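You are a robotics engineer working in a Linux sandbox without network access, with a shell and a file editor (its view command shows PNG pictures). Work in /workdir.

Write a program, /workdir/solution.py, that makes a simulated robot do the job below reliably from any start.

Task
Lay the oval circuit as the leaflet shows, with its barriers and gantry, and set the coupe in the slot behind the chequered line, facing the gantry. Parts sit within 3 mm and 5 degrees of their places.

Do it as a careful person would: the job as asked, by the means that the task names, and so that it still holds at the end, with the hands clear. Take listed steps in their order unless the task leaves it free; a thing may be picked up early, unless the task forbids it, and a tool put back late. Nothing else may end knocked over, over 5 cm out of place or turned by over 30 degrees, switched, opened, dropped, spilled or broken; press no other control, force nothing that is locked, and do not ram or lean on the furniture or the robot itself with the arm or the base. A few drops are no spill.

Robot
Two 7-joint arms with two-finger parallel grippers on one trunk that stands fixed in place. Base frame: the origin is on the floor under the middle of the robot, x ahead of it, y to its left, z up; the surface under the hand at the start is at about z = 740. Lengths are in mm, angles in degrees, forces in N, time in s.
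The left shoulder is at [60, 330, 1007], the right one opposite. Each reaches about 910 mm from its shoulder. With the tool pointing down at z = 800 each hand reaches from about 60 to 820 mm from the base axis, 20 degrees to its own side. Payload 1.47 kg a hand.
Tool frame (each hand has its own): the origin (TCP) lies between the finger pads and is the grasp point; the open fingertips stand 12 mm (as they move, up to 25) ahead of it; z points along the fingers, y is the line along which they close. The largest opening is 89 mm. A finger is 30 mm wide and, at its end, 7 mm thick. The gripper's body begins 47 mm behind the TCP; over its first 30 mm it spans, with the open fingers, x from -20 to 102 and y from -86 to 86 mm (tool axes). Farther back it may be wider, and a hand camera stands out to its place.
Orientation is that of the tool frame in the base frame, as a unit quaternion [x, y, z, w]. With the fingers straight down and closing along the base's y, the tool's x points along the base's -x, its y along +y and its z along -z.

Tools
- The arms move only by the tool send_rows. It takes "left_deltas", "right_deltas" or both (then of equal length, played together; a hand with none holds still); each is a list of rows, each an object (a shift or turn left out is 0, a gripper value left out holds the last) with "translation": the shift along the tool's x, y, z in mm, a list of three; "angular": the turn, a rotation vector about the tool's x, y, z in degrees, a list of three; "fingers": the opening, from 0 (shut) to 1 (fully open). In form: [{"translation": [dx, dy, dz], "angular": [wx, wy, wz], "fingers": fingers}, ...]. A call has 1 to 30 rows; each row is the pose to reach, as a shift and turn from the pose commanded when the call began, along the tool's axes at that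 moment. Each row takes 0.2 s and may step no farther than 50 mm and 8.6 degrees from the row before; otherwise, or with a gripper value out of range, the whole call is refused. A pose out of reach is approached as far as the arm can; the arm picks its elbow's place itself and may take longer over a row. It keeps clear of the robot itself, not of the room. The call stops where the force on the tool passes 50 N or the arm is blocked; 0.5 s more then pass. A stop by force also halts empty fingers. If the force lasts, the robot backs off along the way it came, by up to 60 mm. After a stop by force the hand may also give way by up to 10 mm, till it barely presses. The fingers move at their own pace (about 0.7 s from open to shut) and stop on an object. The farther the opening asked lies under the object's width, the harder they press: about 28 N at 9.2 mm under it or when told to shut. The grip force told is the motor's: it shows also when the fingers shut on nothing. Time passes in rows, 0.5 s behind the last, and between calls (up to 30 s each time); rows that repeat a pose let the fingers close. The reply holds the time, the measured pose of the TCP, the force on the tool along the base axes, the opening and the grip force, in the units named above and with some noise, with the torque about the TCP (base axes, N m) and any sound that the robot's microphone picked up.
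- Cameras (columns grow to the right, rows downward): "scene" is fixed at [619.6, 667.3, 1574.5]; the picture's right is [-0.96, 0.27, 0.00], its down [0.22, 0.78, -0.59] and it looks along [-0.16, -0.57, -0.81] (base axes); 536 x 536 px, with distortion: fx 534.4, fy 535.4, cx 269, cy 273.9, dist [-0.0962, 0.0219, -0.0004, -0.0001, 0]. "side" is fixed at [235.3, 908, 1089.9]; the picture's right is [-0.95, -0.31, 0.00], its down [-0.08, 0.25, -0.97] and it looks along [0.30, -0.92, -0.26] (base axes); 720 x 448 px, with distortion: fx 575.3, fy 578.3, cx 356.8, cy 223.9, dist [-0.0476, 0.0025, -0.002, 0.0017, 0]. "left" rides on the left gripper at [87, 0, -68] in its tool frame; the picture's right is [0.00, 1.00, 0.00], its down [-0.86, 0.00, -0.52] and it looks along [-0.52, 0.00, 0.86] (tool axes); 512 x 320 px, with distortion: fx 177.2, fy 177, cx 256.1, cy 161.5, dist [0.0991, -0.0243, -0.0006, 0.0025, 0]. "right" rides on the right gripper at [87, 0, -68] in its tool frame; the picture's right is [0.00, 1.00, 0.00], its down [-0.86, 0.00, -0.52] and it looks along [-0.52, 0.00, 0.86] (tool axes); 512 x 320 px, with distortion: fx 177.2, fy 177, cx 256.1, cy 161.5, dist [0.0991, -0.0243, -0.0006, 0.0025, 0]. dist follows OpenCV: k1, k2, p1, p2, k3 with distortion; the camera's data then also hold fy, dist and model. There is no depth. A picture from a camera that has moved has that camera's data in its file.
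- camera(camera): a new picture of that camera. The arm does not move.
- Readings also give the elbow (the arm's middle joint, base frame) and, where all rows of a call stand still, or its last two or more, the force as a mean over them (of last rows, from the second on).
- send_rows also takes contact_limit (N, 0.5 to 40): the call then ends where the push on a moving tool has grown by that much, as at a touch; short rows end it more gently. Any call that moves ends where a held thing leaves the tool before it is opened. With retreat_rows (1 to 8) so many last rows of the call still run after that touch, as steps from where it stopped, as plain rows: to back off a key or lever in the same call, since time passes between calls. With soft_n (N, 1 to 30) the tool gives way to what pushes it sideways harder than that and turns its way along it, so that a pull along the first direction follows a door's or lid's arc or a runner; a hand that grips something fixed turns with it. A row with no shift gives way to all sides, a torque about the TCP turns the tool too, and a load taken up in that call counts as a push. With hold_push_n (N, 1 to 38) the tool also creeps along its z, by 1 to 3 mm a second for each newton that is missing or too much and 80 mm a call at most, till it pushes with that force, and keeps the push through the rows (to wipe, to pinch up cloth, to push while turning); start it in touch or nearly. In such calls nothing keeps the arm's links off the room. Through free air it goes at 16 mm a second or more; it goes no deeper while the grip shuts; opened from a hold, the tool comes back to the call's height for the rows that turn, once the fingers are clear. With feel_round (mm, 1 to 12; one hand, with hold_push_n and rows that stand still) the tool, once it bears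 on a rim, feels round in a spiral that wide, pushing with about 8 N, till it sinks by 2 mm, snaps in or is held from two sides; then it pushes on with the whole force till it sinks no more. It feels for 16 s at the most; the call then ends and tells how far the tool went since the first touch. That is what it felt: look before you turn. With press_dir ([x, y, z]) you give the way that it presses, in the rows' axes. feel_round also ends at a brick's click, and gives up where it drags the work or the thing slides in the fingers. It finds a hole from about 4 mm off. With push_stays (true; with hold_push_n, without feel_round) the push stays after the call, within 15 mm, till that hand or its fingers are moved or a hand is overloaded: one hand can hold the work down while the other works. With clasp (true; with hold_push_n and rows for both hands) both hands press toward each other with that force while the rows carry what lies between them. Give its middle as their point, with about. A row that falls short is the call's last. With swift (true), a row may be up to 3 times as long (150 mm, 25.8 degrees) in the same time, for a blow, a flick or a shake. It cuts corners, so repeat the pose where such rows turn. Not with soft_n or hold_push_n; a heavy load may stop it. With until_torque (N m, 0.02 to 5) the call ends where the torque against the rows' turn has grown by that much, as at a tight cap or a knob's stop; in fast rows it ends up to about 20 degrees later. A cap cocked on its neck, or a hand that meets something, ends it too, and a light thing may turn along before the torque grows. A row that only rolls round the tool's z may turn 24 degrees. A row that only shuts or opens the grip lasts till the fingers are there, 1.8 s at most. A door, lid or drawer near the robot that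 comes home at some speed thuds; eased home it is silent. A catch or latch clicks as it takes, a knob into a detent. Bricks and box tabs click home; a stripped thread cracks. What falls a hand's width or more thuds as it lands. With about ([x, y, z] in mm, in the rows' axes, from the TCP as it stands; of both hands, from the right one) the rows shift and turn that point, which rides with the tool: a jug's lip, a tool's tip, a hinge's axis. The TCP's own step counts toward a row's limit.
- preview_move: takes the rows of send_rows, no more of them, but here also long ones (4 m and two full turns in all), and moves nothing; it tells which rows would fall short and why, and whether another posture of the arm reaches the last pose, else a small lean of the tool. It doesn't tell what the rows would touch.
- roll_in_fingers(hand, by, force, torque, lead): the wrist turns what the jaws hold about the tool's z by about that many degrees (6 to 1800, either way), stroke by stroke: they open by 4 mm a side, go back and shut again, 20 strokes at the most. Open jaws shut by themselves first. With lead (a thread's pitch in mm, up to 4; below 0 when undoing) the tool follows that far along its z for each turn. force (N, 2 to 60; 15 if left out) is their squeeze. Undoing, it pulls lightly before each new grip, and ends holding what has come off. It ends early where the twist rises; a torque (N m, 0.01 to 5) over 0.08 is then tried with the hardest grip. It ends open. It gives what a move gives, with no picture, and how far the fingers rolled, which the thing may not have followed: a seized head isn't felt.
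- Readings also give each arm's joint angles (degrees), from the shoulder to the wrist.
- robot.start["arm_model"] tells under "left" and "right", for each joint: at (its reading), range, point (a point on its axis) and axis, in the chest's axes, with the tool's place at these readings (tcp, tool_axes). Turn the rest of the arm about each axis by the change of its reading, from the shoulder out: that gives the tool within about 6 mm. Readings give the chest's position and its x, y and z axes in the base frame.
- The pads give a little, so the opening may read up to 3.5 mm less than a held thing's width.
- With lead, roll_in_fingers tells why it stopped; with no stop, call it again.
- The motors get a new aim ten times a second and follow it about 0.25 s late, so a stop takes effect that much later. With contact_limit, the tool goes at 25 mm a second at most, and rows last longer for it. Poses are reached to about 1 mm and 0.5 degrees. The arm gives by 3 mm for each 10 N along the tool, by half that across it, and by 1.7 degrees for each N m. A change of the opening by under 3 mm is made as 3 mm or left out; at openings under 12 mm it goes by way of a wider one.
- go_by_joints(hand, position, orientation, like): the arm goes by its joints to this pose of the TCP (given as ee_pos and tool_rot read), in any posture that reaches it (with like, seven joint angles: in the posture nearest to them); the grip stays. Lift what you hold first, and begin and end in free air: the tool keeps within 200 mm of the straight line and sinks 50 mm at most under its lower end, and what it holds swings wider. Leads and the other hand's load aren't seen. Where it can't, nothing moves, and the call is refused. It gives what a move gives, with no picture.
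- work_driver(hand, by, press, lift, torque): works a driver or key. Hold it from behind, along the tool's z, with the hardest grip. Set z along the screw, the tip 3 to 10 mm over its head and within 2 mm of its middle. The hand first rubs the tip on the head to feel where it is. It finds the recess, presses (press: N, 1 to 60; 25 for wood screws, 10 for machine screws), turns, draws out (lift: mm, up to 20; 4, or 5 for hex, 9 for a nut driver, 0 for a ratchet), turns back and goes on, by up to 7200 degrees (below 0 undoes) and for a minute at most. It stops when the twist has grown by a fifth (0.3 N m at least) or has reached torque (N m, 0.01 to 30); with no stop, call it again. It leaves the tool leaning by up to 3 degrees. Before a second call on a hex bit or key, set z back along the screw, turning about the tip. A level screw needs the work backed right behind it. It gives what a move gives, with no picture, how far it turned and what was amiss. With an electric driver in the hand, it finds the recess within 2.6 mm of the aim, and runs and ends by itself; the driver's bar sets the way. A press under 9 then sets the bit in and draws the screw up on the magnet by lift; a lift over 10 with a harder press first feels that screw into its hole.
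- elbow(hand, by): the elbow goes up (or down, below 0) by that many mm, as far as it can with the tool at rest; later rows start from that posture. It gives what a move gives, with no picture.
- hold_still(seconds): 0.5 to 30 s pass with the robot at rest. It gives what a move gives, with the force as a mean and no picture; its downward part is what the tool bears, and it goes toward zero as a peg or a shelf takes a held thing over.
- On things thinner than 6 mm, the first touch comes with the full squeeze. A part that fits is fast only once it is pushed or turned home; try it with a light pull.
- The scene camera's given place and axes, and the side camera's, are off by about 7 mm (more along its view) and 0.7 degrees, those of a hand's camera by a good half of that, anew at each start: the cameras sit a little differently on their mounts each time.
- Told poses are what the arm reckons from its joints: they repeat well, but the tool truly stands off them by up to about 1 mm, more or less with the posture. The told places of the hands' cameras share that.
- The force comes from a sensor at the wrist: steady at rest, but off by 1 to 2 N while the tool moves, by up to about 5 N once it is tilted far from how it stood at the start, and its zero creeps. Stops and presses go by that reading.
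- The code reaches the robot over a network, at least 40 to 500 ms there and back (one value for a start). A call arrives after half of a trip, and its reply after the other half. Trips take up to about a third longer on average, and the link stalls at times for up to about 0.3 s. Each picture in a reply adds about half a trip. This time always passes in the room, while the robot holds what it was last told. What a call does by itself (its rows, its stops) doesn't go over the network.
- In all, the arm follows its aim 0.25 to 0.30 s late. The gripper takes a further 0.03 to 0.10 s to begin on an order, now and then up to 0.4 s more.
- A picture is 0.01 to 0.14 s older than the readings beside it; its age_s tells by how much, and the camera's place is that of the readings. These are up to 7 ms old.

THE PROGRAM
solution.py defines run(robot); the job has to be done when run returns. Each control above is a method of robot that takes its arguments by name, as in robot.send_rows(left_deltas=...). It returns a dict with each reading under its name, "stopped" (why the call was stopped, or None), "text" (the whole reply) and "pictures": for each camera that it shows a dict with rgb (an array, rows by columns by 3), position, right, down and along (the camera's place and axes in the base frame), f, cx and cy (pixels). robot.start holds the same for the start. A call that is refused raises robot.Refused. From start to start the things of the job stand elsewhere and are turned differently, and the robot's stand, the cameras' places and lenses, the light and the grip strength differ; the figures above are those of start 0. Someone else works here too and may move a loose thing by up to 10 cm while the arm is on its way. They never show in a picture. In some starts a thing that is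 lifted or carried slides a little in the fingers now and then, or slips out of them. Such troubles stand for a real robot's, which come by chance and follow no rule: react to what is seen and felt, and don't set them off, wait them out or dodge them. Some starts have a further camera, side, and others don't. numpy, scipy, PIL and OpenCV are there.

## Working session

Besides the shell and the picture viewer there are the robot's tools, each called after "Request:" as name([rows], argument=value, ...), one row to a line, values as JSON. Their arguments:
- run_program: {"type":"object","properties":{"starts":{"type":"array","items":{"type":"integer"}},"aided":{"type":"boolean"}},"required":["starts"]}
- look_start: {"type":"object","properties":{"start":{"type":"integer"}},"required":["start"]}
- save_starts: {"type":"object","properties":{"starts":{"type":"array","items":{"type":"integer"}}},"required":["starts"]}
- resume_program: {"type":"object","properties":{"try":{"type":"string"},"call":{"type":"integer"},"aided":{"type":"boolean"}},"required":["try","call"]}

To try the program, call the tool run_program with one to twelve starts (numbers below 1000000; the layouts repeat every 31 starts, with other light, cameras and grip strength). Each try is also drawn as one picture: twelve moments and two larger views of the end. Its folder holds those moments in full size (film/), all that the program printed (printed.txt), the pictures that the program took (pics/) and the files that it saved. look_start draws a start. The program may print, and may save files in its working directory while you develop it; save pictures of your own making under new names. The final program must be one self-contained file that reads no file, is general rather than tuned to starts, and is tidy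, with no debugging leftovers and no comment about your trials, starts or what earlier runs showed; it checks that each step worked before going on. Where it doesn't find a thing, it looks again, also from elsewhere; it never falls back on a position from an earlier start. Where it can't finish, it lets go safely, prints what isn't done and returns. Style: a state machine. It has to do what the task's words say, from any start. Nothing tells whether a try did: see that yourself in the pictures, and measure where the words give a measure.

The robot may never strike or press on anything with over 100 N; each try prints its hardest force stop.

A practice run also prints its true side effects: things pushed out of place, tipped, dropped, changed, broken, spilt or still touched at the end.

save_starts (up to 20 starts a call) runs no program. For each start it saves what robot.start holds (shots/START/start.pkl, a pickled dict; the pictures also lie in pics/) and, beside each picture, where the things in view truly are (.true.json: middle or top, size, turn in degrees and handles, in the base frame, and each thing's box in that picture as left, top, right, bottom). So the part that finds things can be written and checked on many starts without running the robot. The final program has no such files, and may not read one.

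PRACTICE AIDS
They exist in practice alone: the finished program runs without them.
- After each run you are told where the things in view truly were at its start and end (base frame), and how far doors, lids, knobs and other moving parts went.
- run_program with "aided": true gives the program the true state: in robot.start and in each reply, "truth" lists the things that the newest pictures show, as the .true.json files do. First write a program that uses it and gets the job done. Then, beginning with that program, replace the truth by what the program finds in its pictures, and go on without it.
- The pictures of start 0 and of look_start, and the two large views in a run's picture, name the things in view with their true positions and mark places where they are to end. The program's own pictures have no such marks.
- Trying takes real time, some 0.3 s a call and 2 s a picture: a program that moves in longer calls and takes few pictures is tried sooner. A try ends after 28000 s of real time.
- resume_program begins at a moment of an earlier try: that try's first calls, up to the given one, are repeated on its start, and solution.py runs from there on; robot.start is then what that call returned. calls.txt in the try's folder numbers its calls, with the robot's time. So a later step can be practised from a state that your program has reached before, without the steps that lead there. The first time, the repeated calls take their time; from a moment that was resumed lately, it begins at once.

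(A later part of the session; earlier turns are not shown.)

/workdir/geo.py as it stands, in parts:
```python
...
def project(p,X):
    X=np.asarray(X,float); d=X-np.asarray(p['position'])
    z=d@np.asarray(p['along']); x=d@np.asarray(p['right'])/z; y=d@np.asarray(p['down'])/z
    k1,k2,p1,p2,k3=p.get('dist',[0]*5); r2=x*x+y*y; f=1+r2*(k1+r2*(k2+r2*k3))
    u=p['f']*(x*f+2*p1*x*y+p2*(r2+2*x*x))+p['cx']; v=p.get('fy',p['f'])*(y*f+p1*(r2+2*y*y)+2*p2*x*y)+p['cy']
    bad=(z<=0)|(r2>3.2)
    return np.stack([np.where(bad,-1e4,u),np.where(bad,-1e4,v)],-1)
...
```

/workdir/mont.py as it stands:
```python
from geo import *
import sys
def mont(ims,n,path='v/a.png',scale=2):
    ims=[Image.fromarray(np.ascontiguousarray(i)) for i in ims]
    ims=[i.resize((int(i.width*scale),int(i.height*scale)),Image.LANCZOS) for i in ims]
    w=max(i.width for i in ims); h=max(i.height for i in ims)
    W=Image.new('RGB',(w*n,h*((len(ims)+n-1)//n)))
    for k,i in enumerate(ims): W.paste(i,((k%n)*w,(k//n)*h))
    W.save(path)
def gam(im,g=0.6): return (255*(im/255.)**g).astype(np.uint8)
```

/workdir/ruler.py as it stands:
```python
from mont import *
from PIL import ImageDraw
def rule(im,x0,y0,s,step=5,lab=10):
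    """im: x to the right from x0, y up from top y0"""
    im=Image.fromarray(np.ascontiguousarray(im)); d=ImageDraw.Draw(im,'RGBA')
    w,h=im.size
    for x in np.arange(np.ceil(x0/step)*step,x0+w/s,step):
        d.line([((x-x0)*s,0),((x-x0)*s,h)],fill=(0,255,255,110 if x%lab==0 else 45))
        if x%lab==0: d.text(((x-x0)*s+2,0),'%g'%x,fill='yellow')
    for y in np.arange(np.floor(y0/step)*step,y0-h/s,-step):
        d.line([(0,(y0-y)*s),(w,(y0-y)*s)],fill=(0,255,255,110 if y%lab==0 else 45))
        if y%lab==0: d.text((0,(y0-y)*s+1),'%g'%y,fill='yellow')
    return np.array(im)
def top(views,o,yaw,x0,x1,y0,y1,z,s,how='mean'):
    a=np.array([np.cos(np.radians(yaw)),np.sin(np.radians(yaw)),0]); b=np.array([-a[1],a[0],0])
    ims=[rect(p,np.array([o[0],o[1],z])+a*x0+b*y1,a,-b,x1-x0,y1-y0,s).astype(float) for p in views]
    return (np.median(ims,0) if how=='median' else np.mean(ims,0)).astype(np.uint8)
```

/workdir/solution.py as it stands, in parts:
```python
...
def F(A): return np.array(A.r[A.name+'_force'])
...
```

View /workdir/v/a.png

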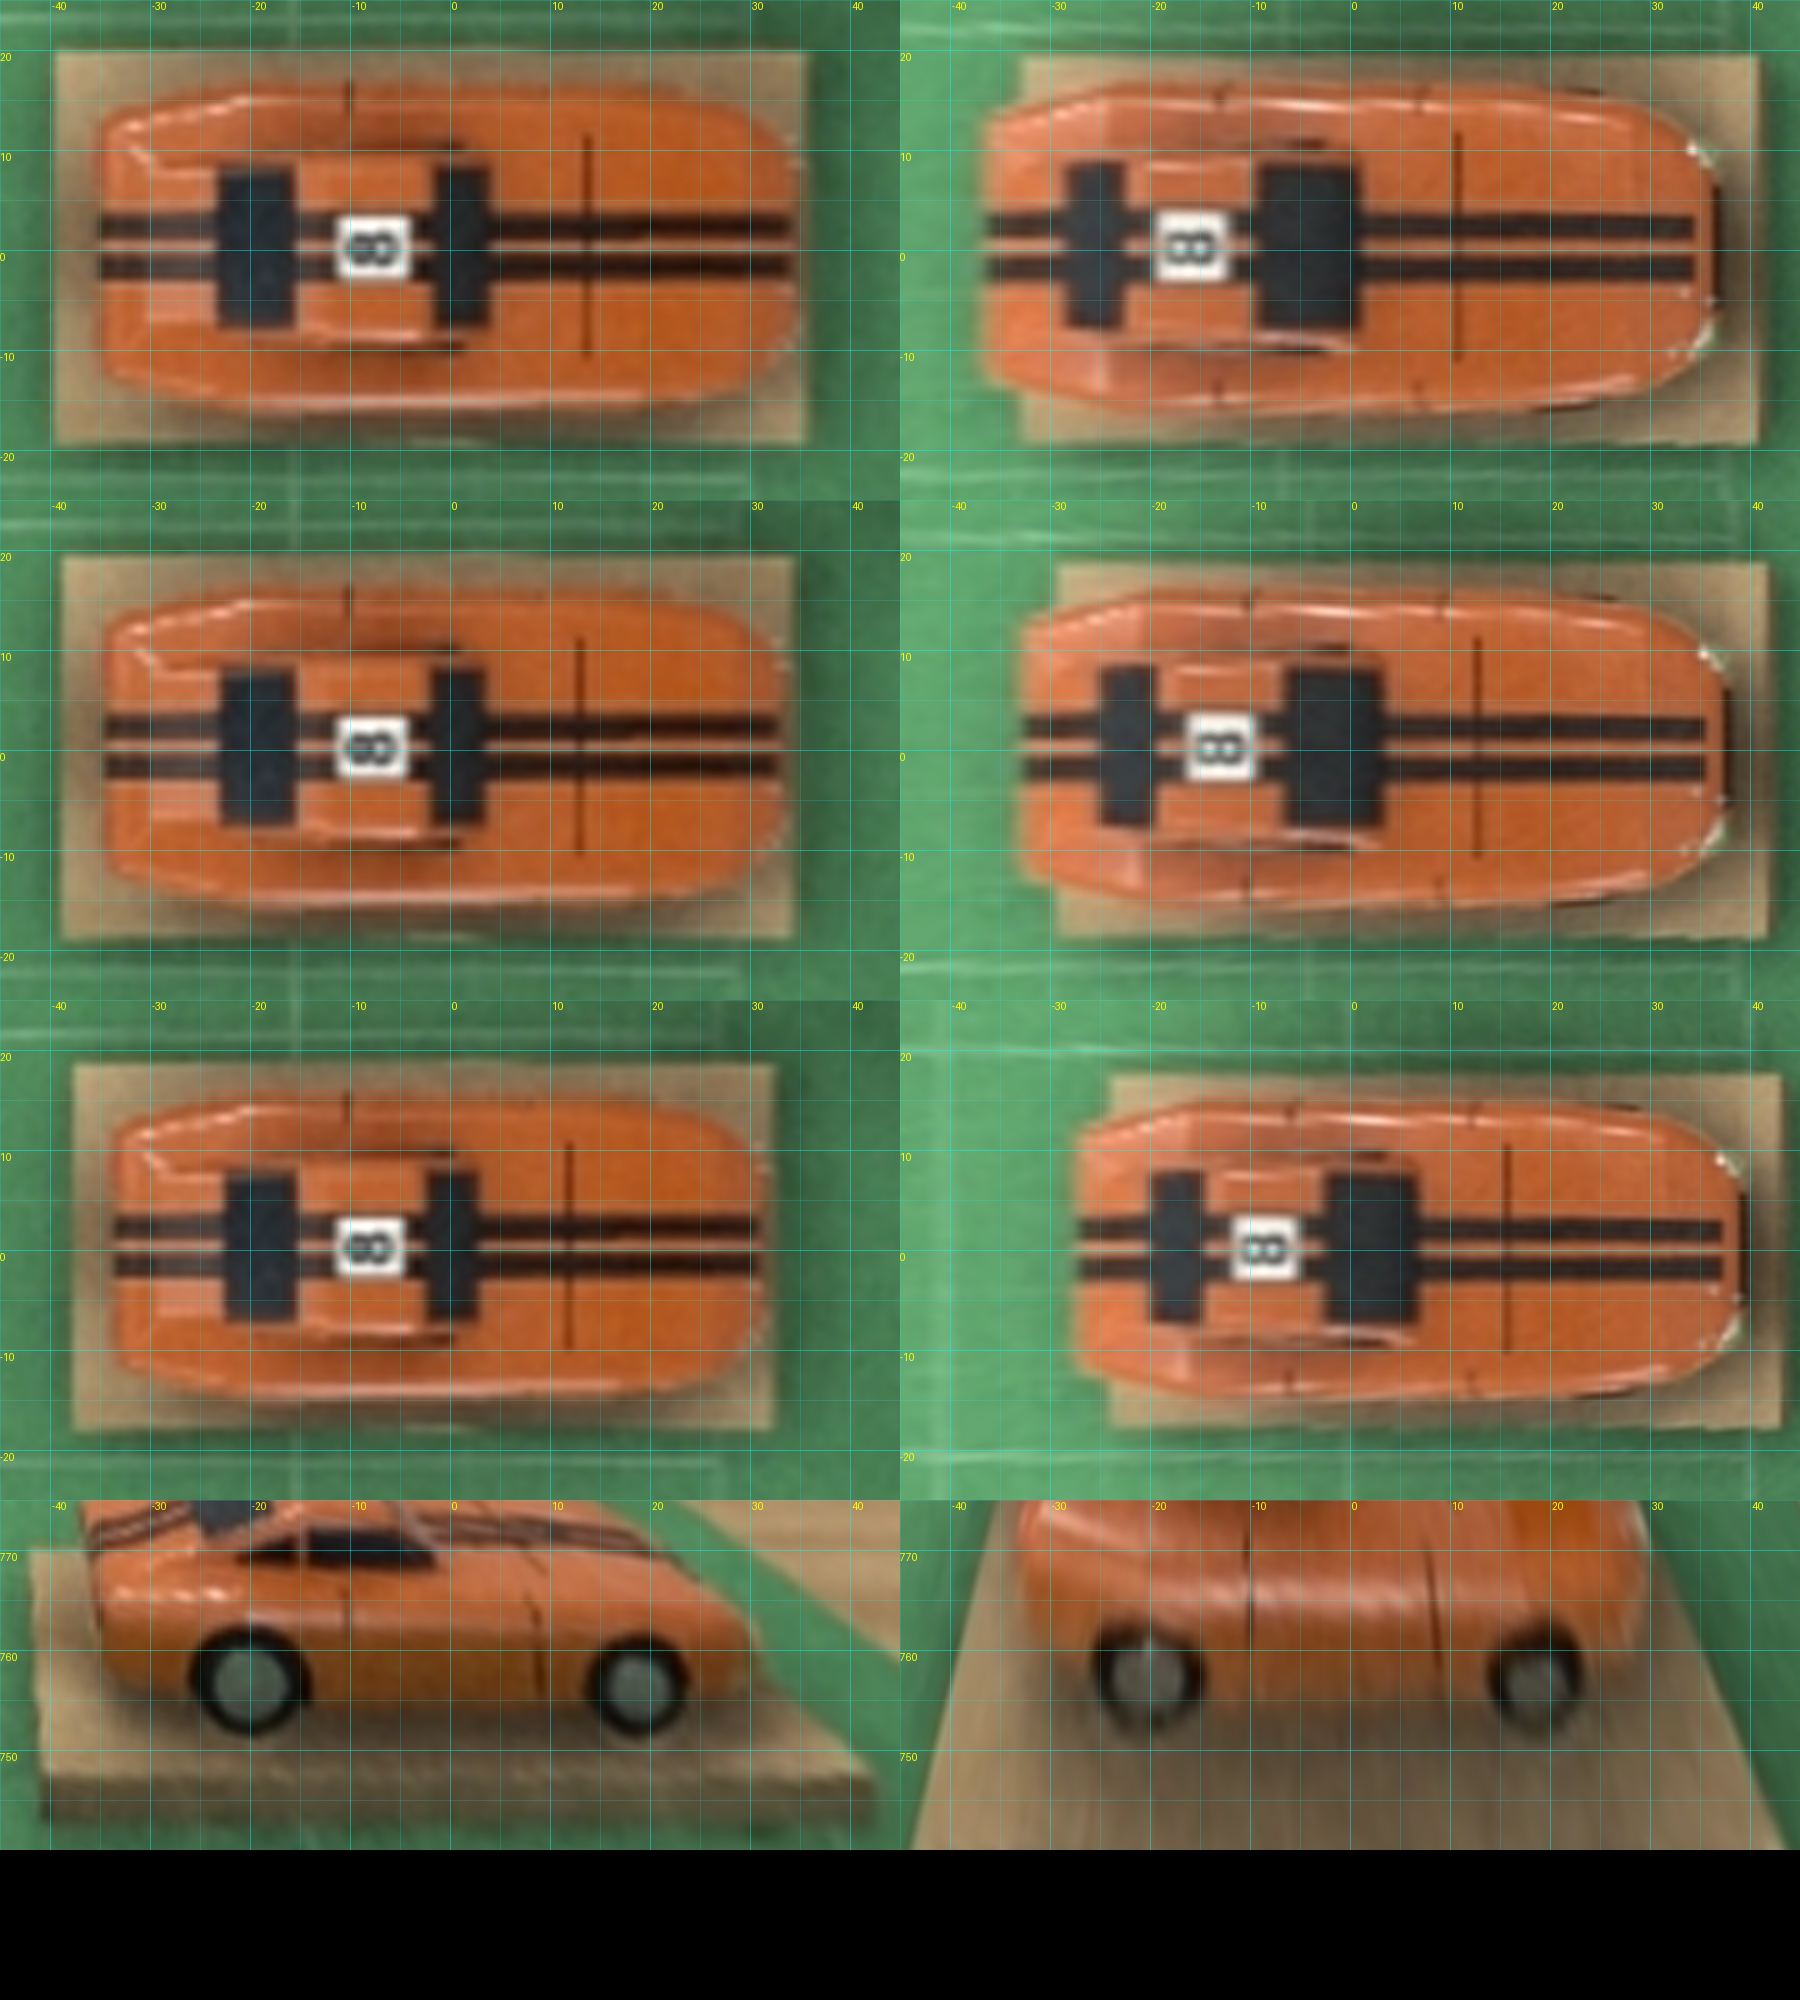

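```bash
cd /workdir; cat > m1.py <<'E'
from ruler import *
S=pickle.load(open('cal7.pkl','rb')); F={p['k']:p for p in pickle.load(open('cal5.pkl','rb'))}
def crop(p,X,r,s=6):
    u,v=project(p,X); u=int(u);v=int(v)
    im=cv2.copyMakeBorder(p['rgb'],100,100,100,100,cv2.BORDER_CONSTANT)[v+100-r[1]:v+100+r[1],u+100-r[0]:u+100+r[0]]
    return cv2.resize(gam(im,.8),None,fx=s,fy=s,interpolation=cv2.INTER_CUBIC)
ims=[crop(F[k],[631,265,754],(100,50),4) for k in range(27,34)]+[crop(S[k],[631,-215,754],(100,50),4) for k in (10,25,26)]
mont(ims,2,scale=1)
mont([gam(S[k]['rgb'],.8) for k in (18,19,20,26,27,28,34,35,38,44,45,47)],3,path='v/b.png',scale=1.2)
E
python m1.py
```

```text
(no output)
```

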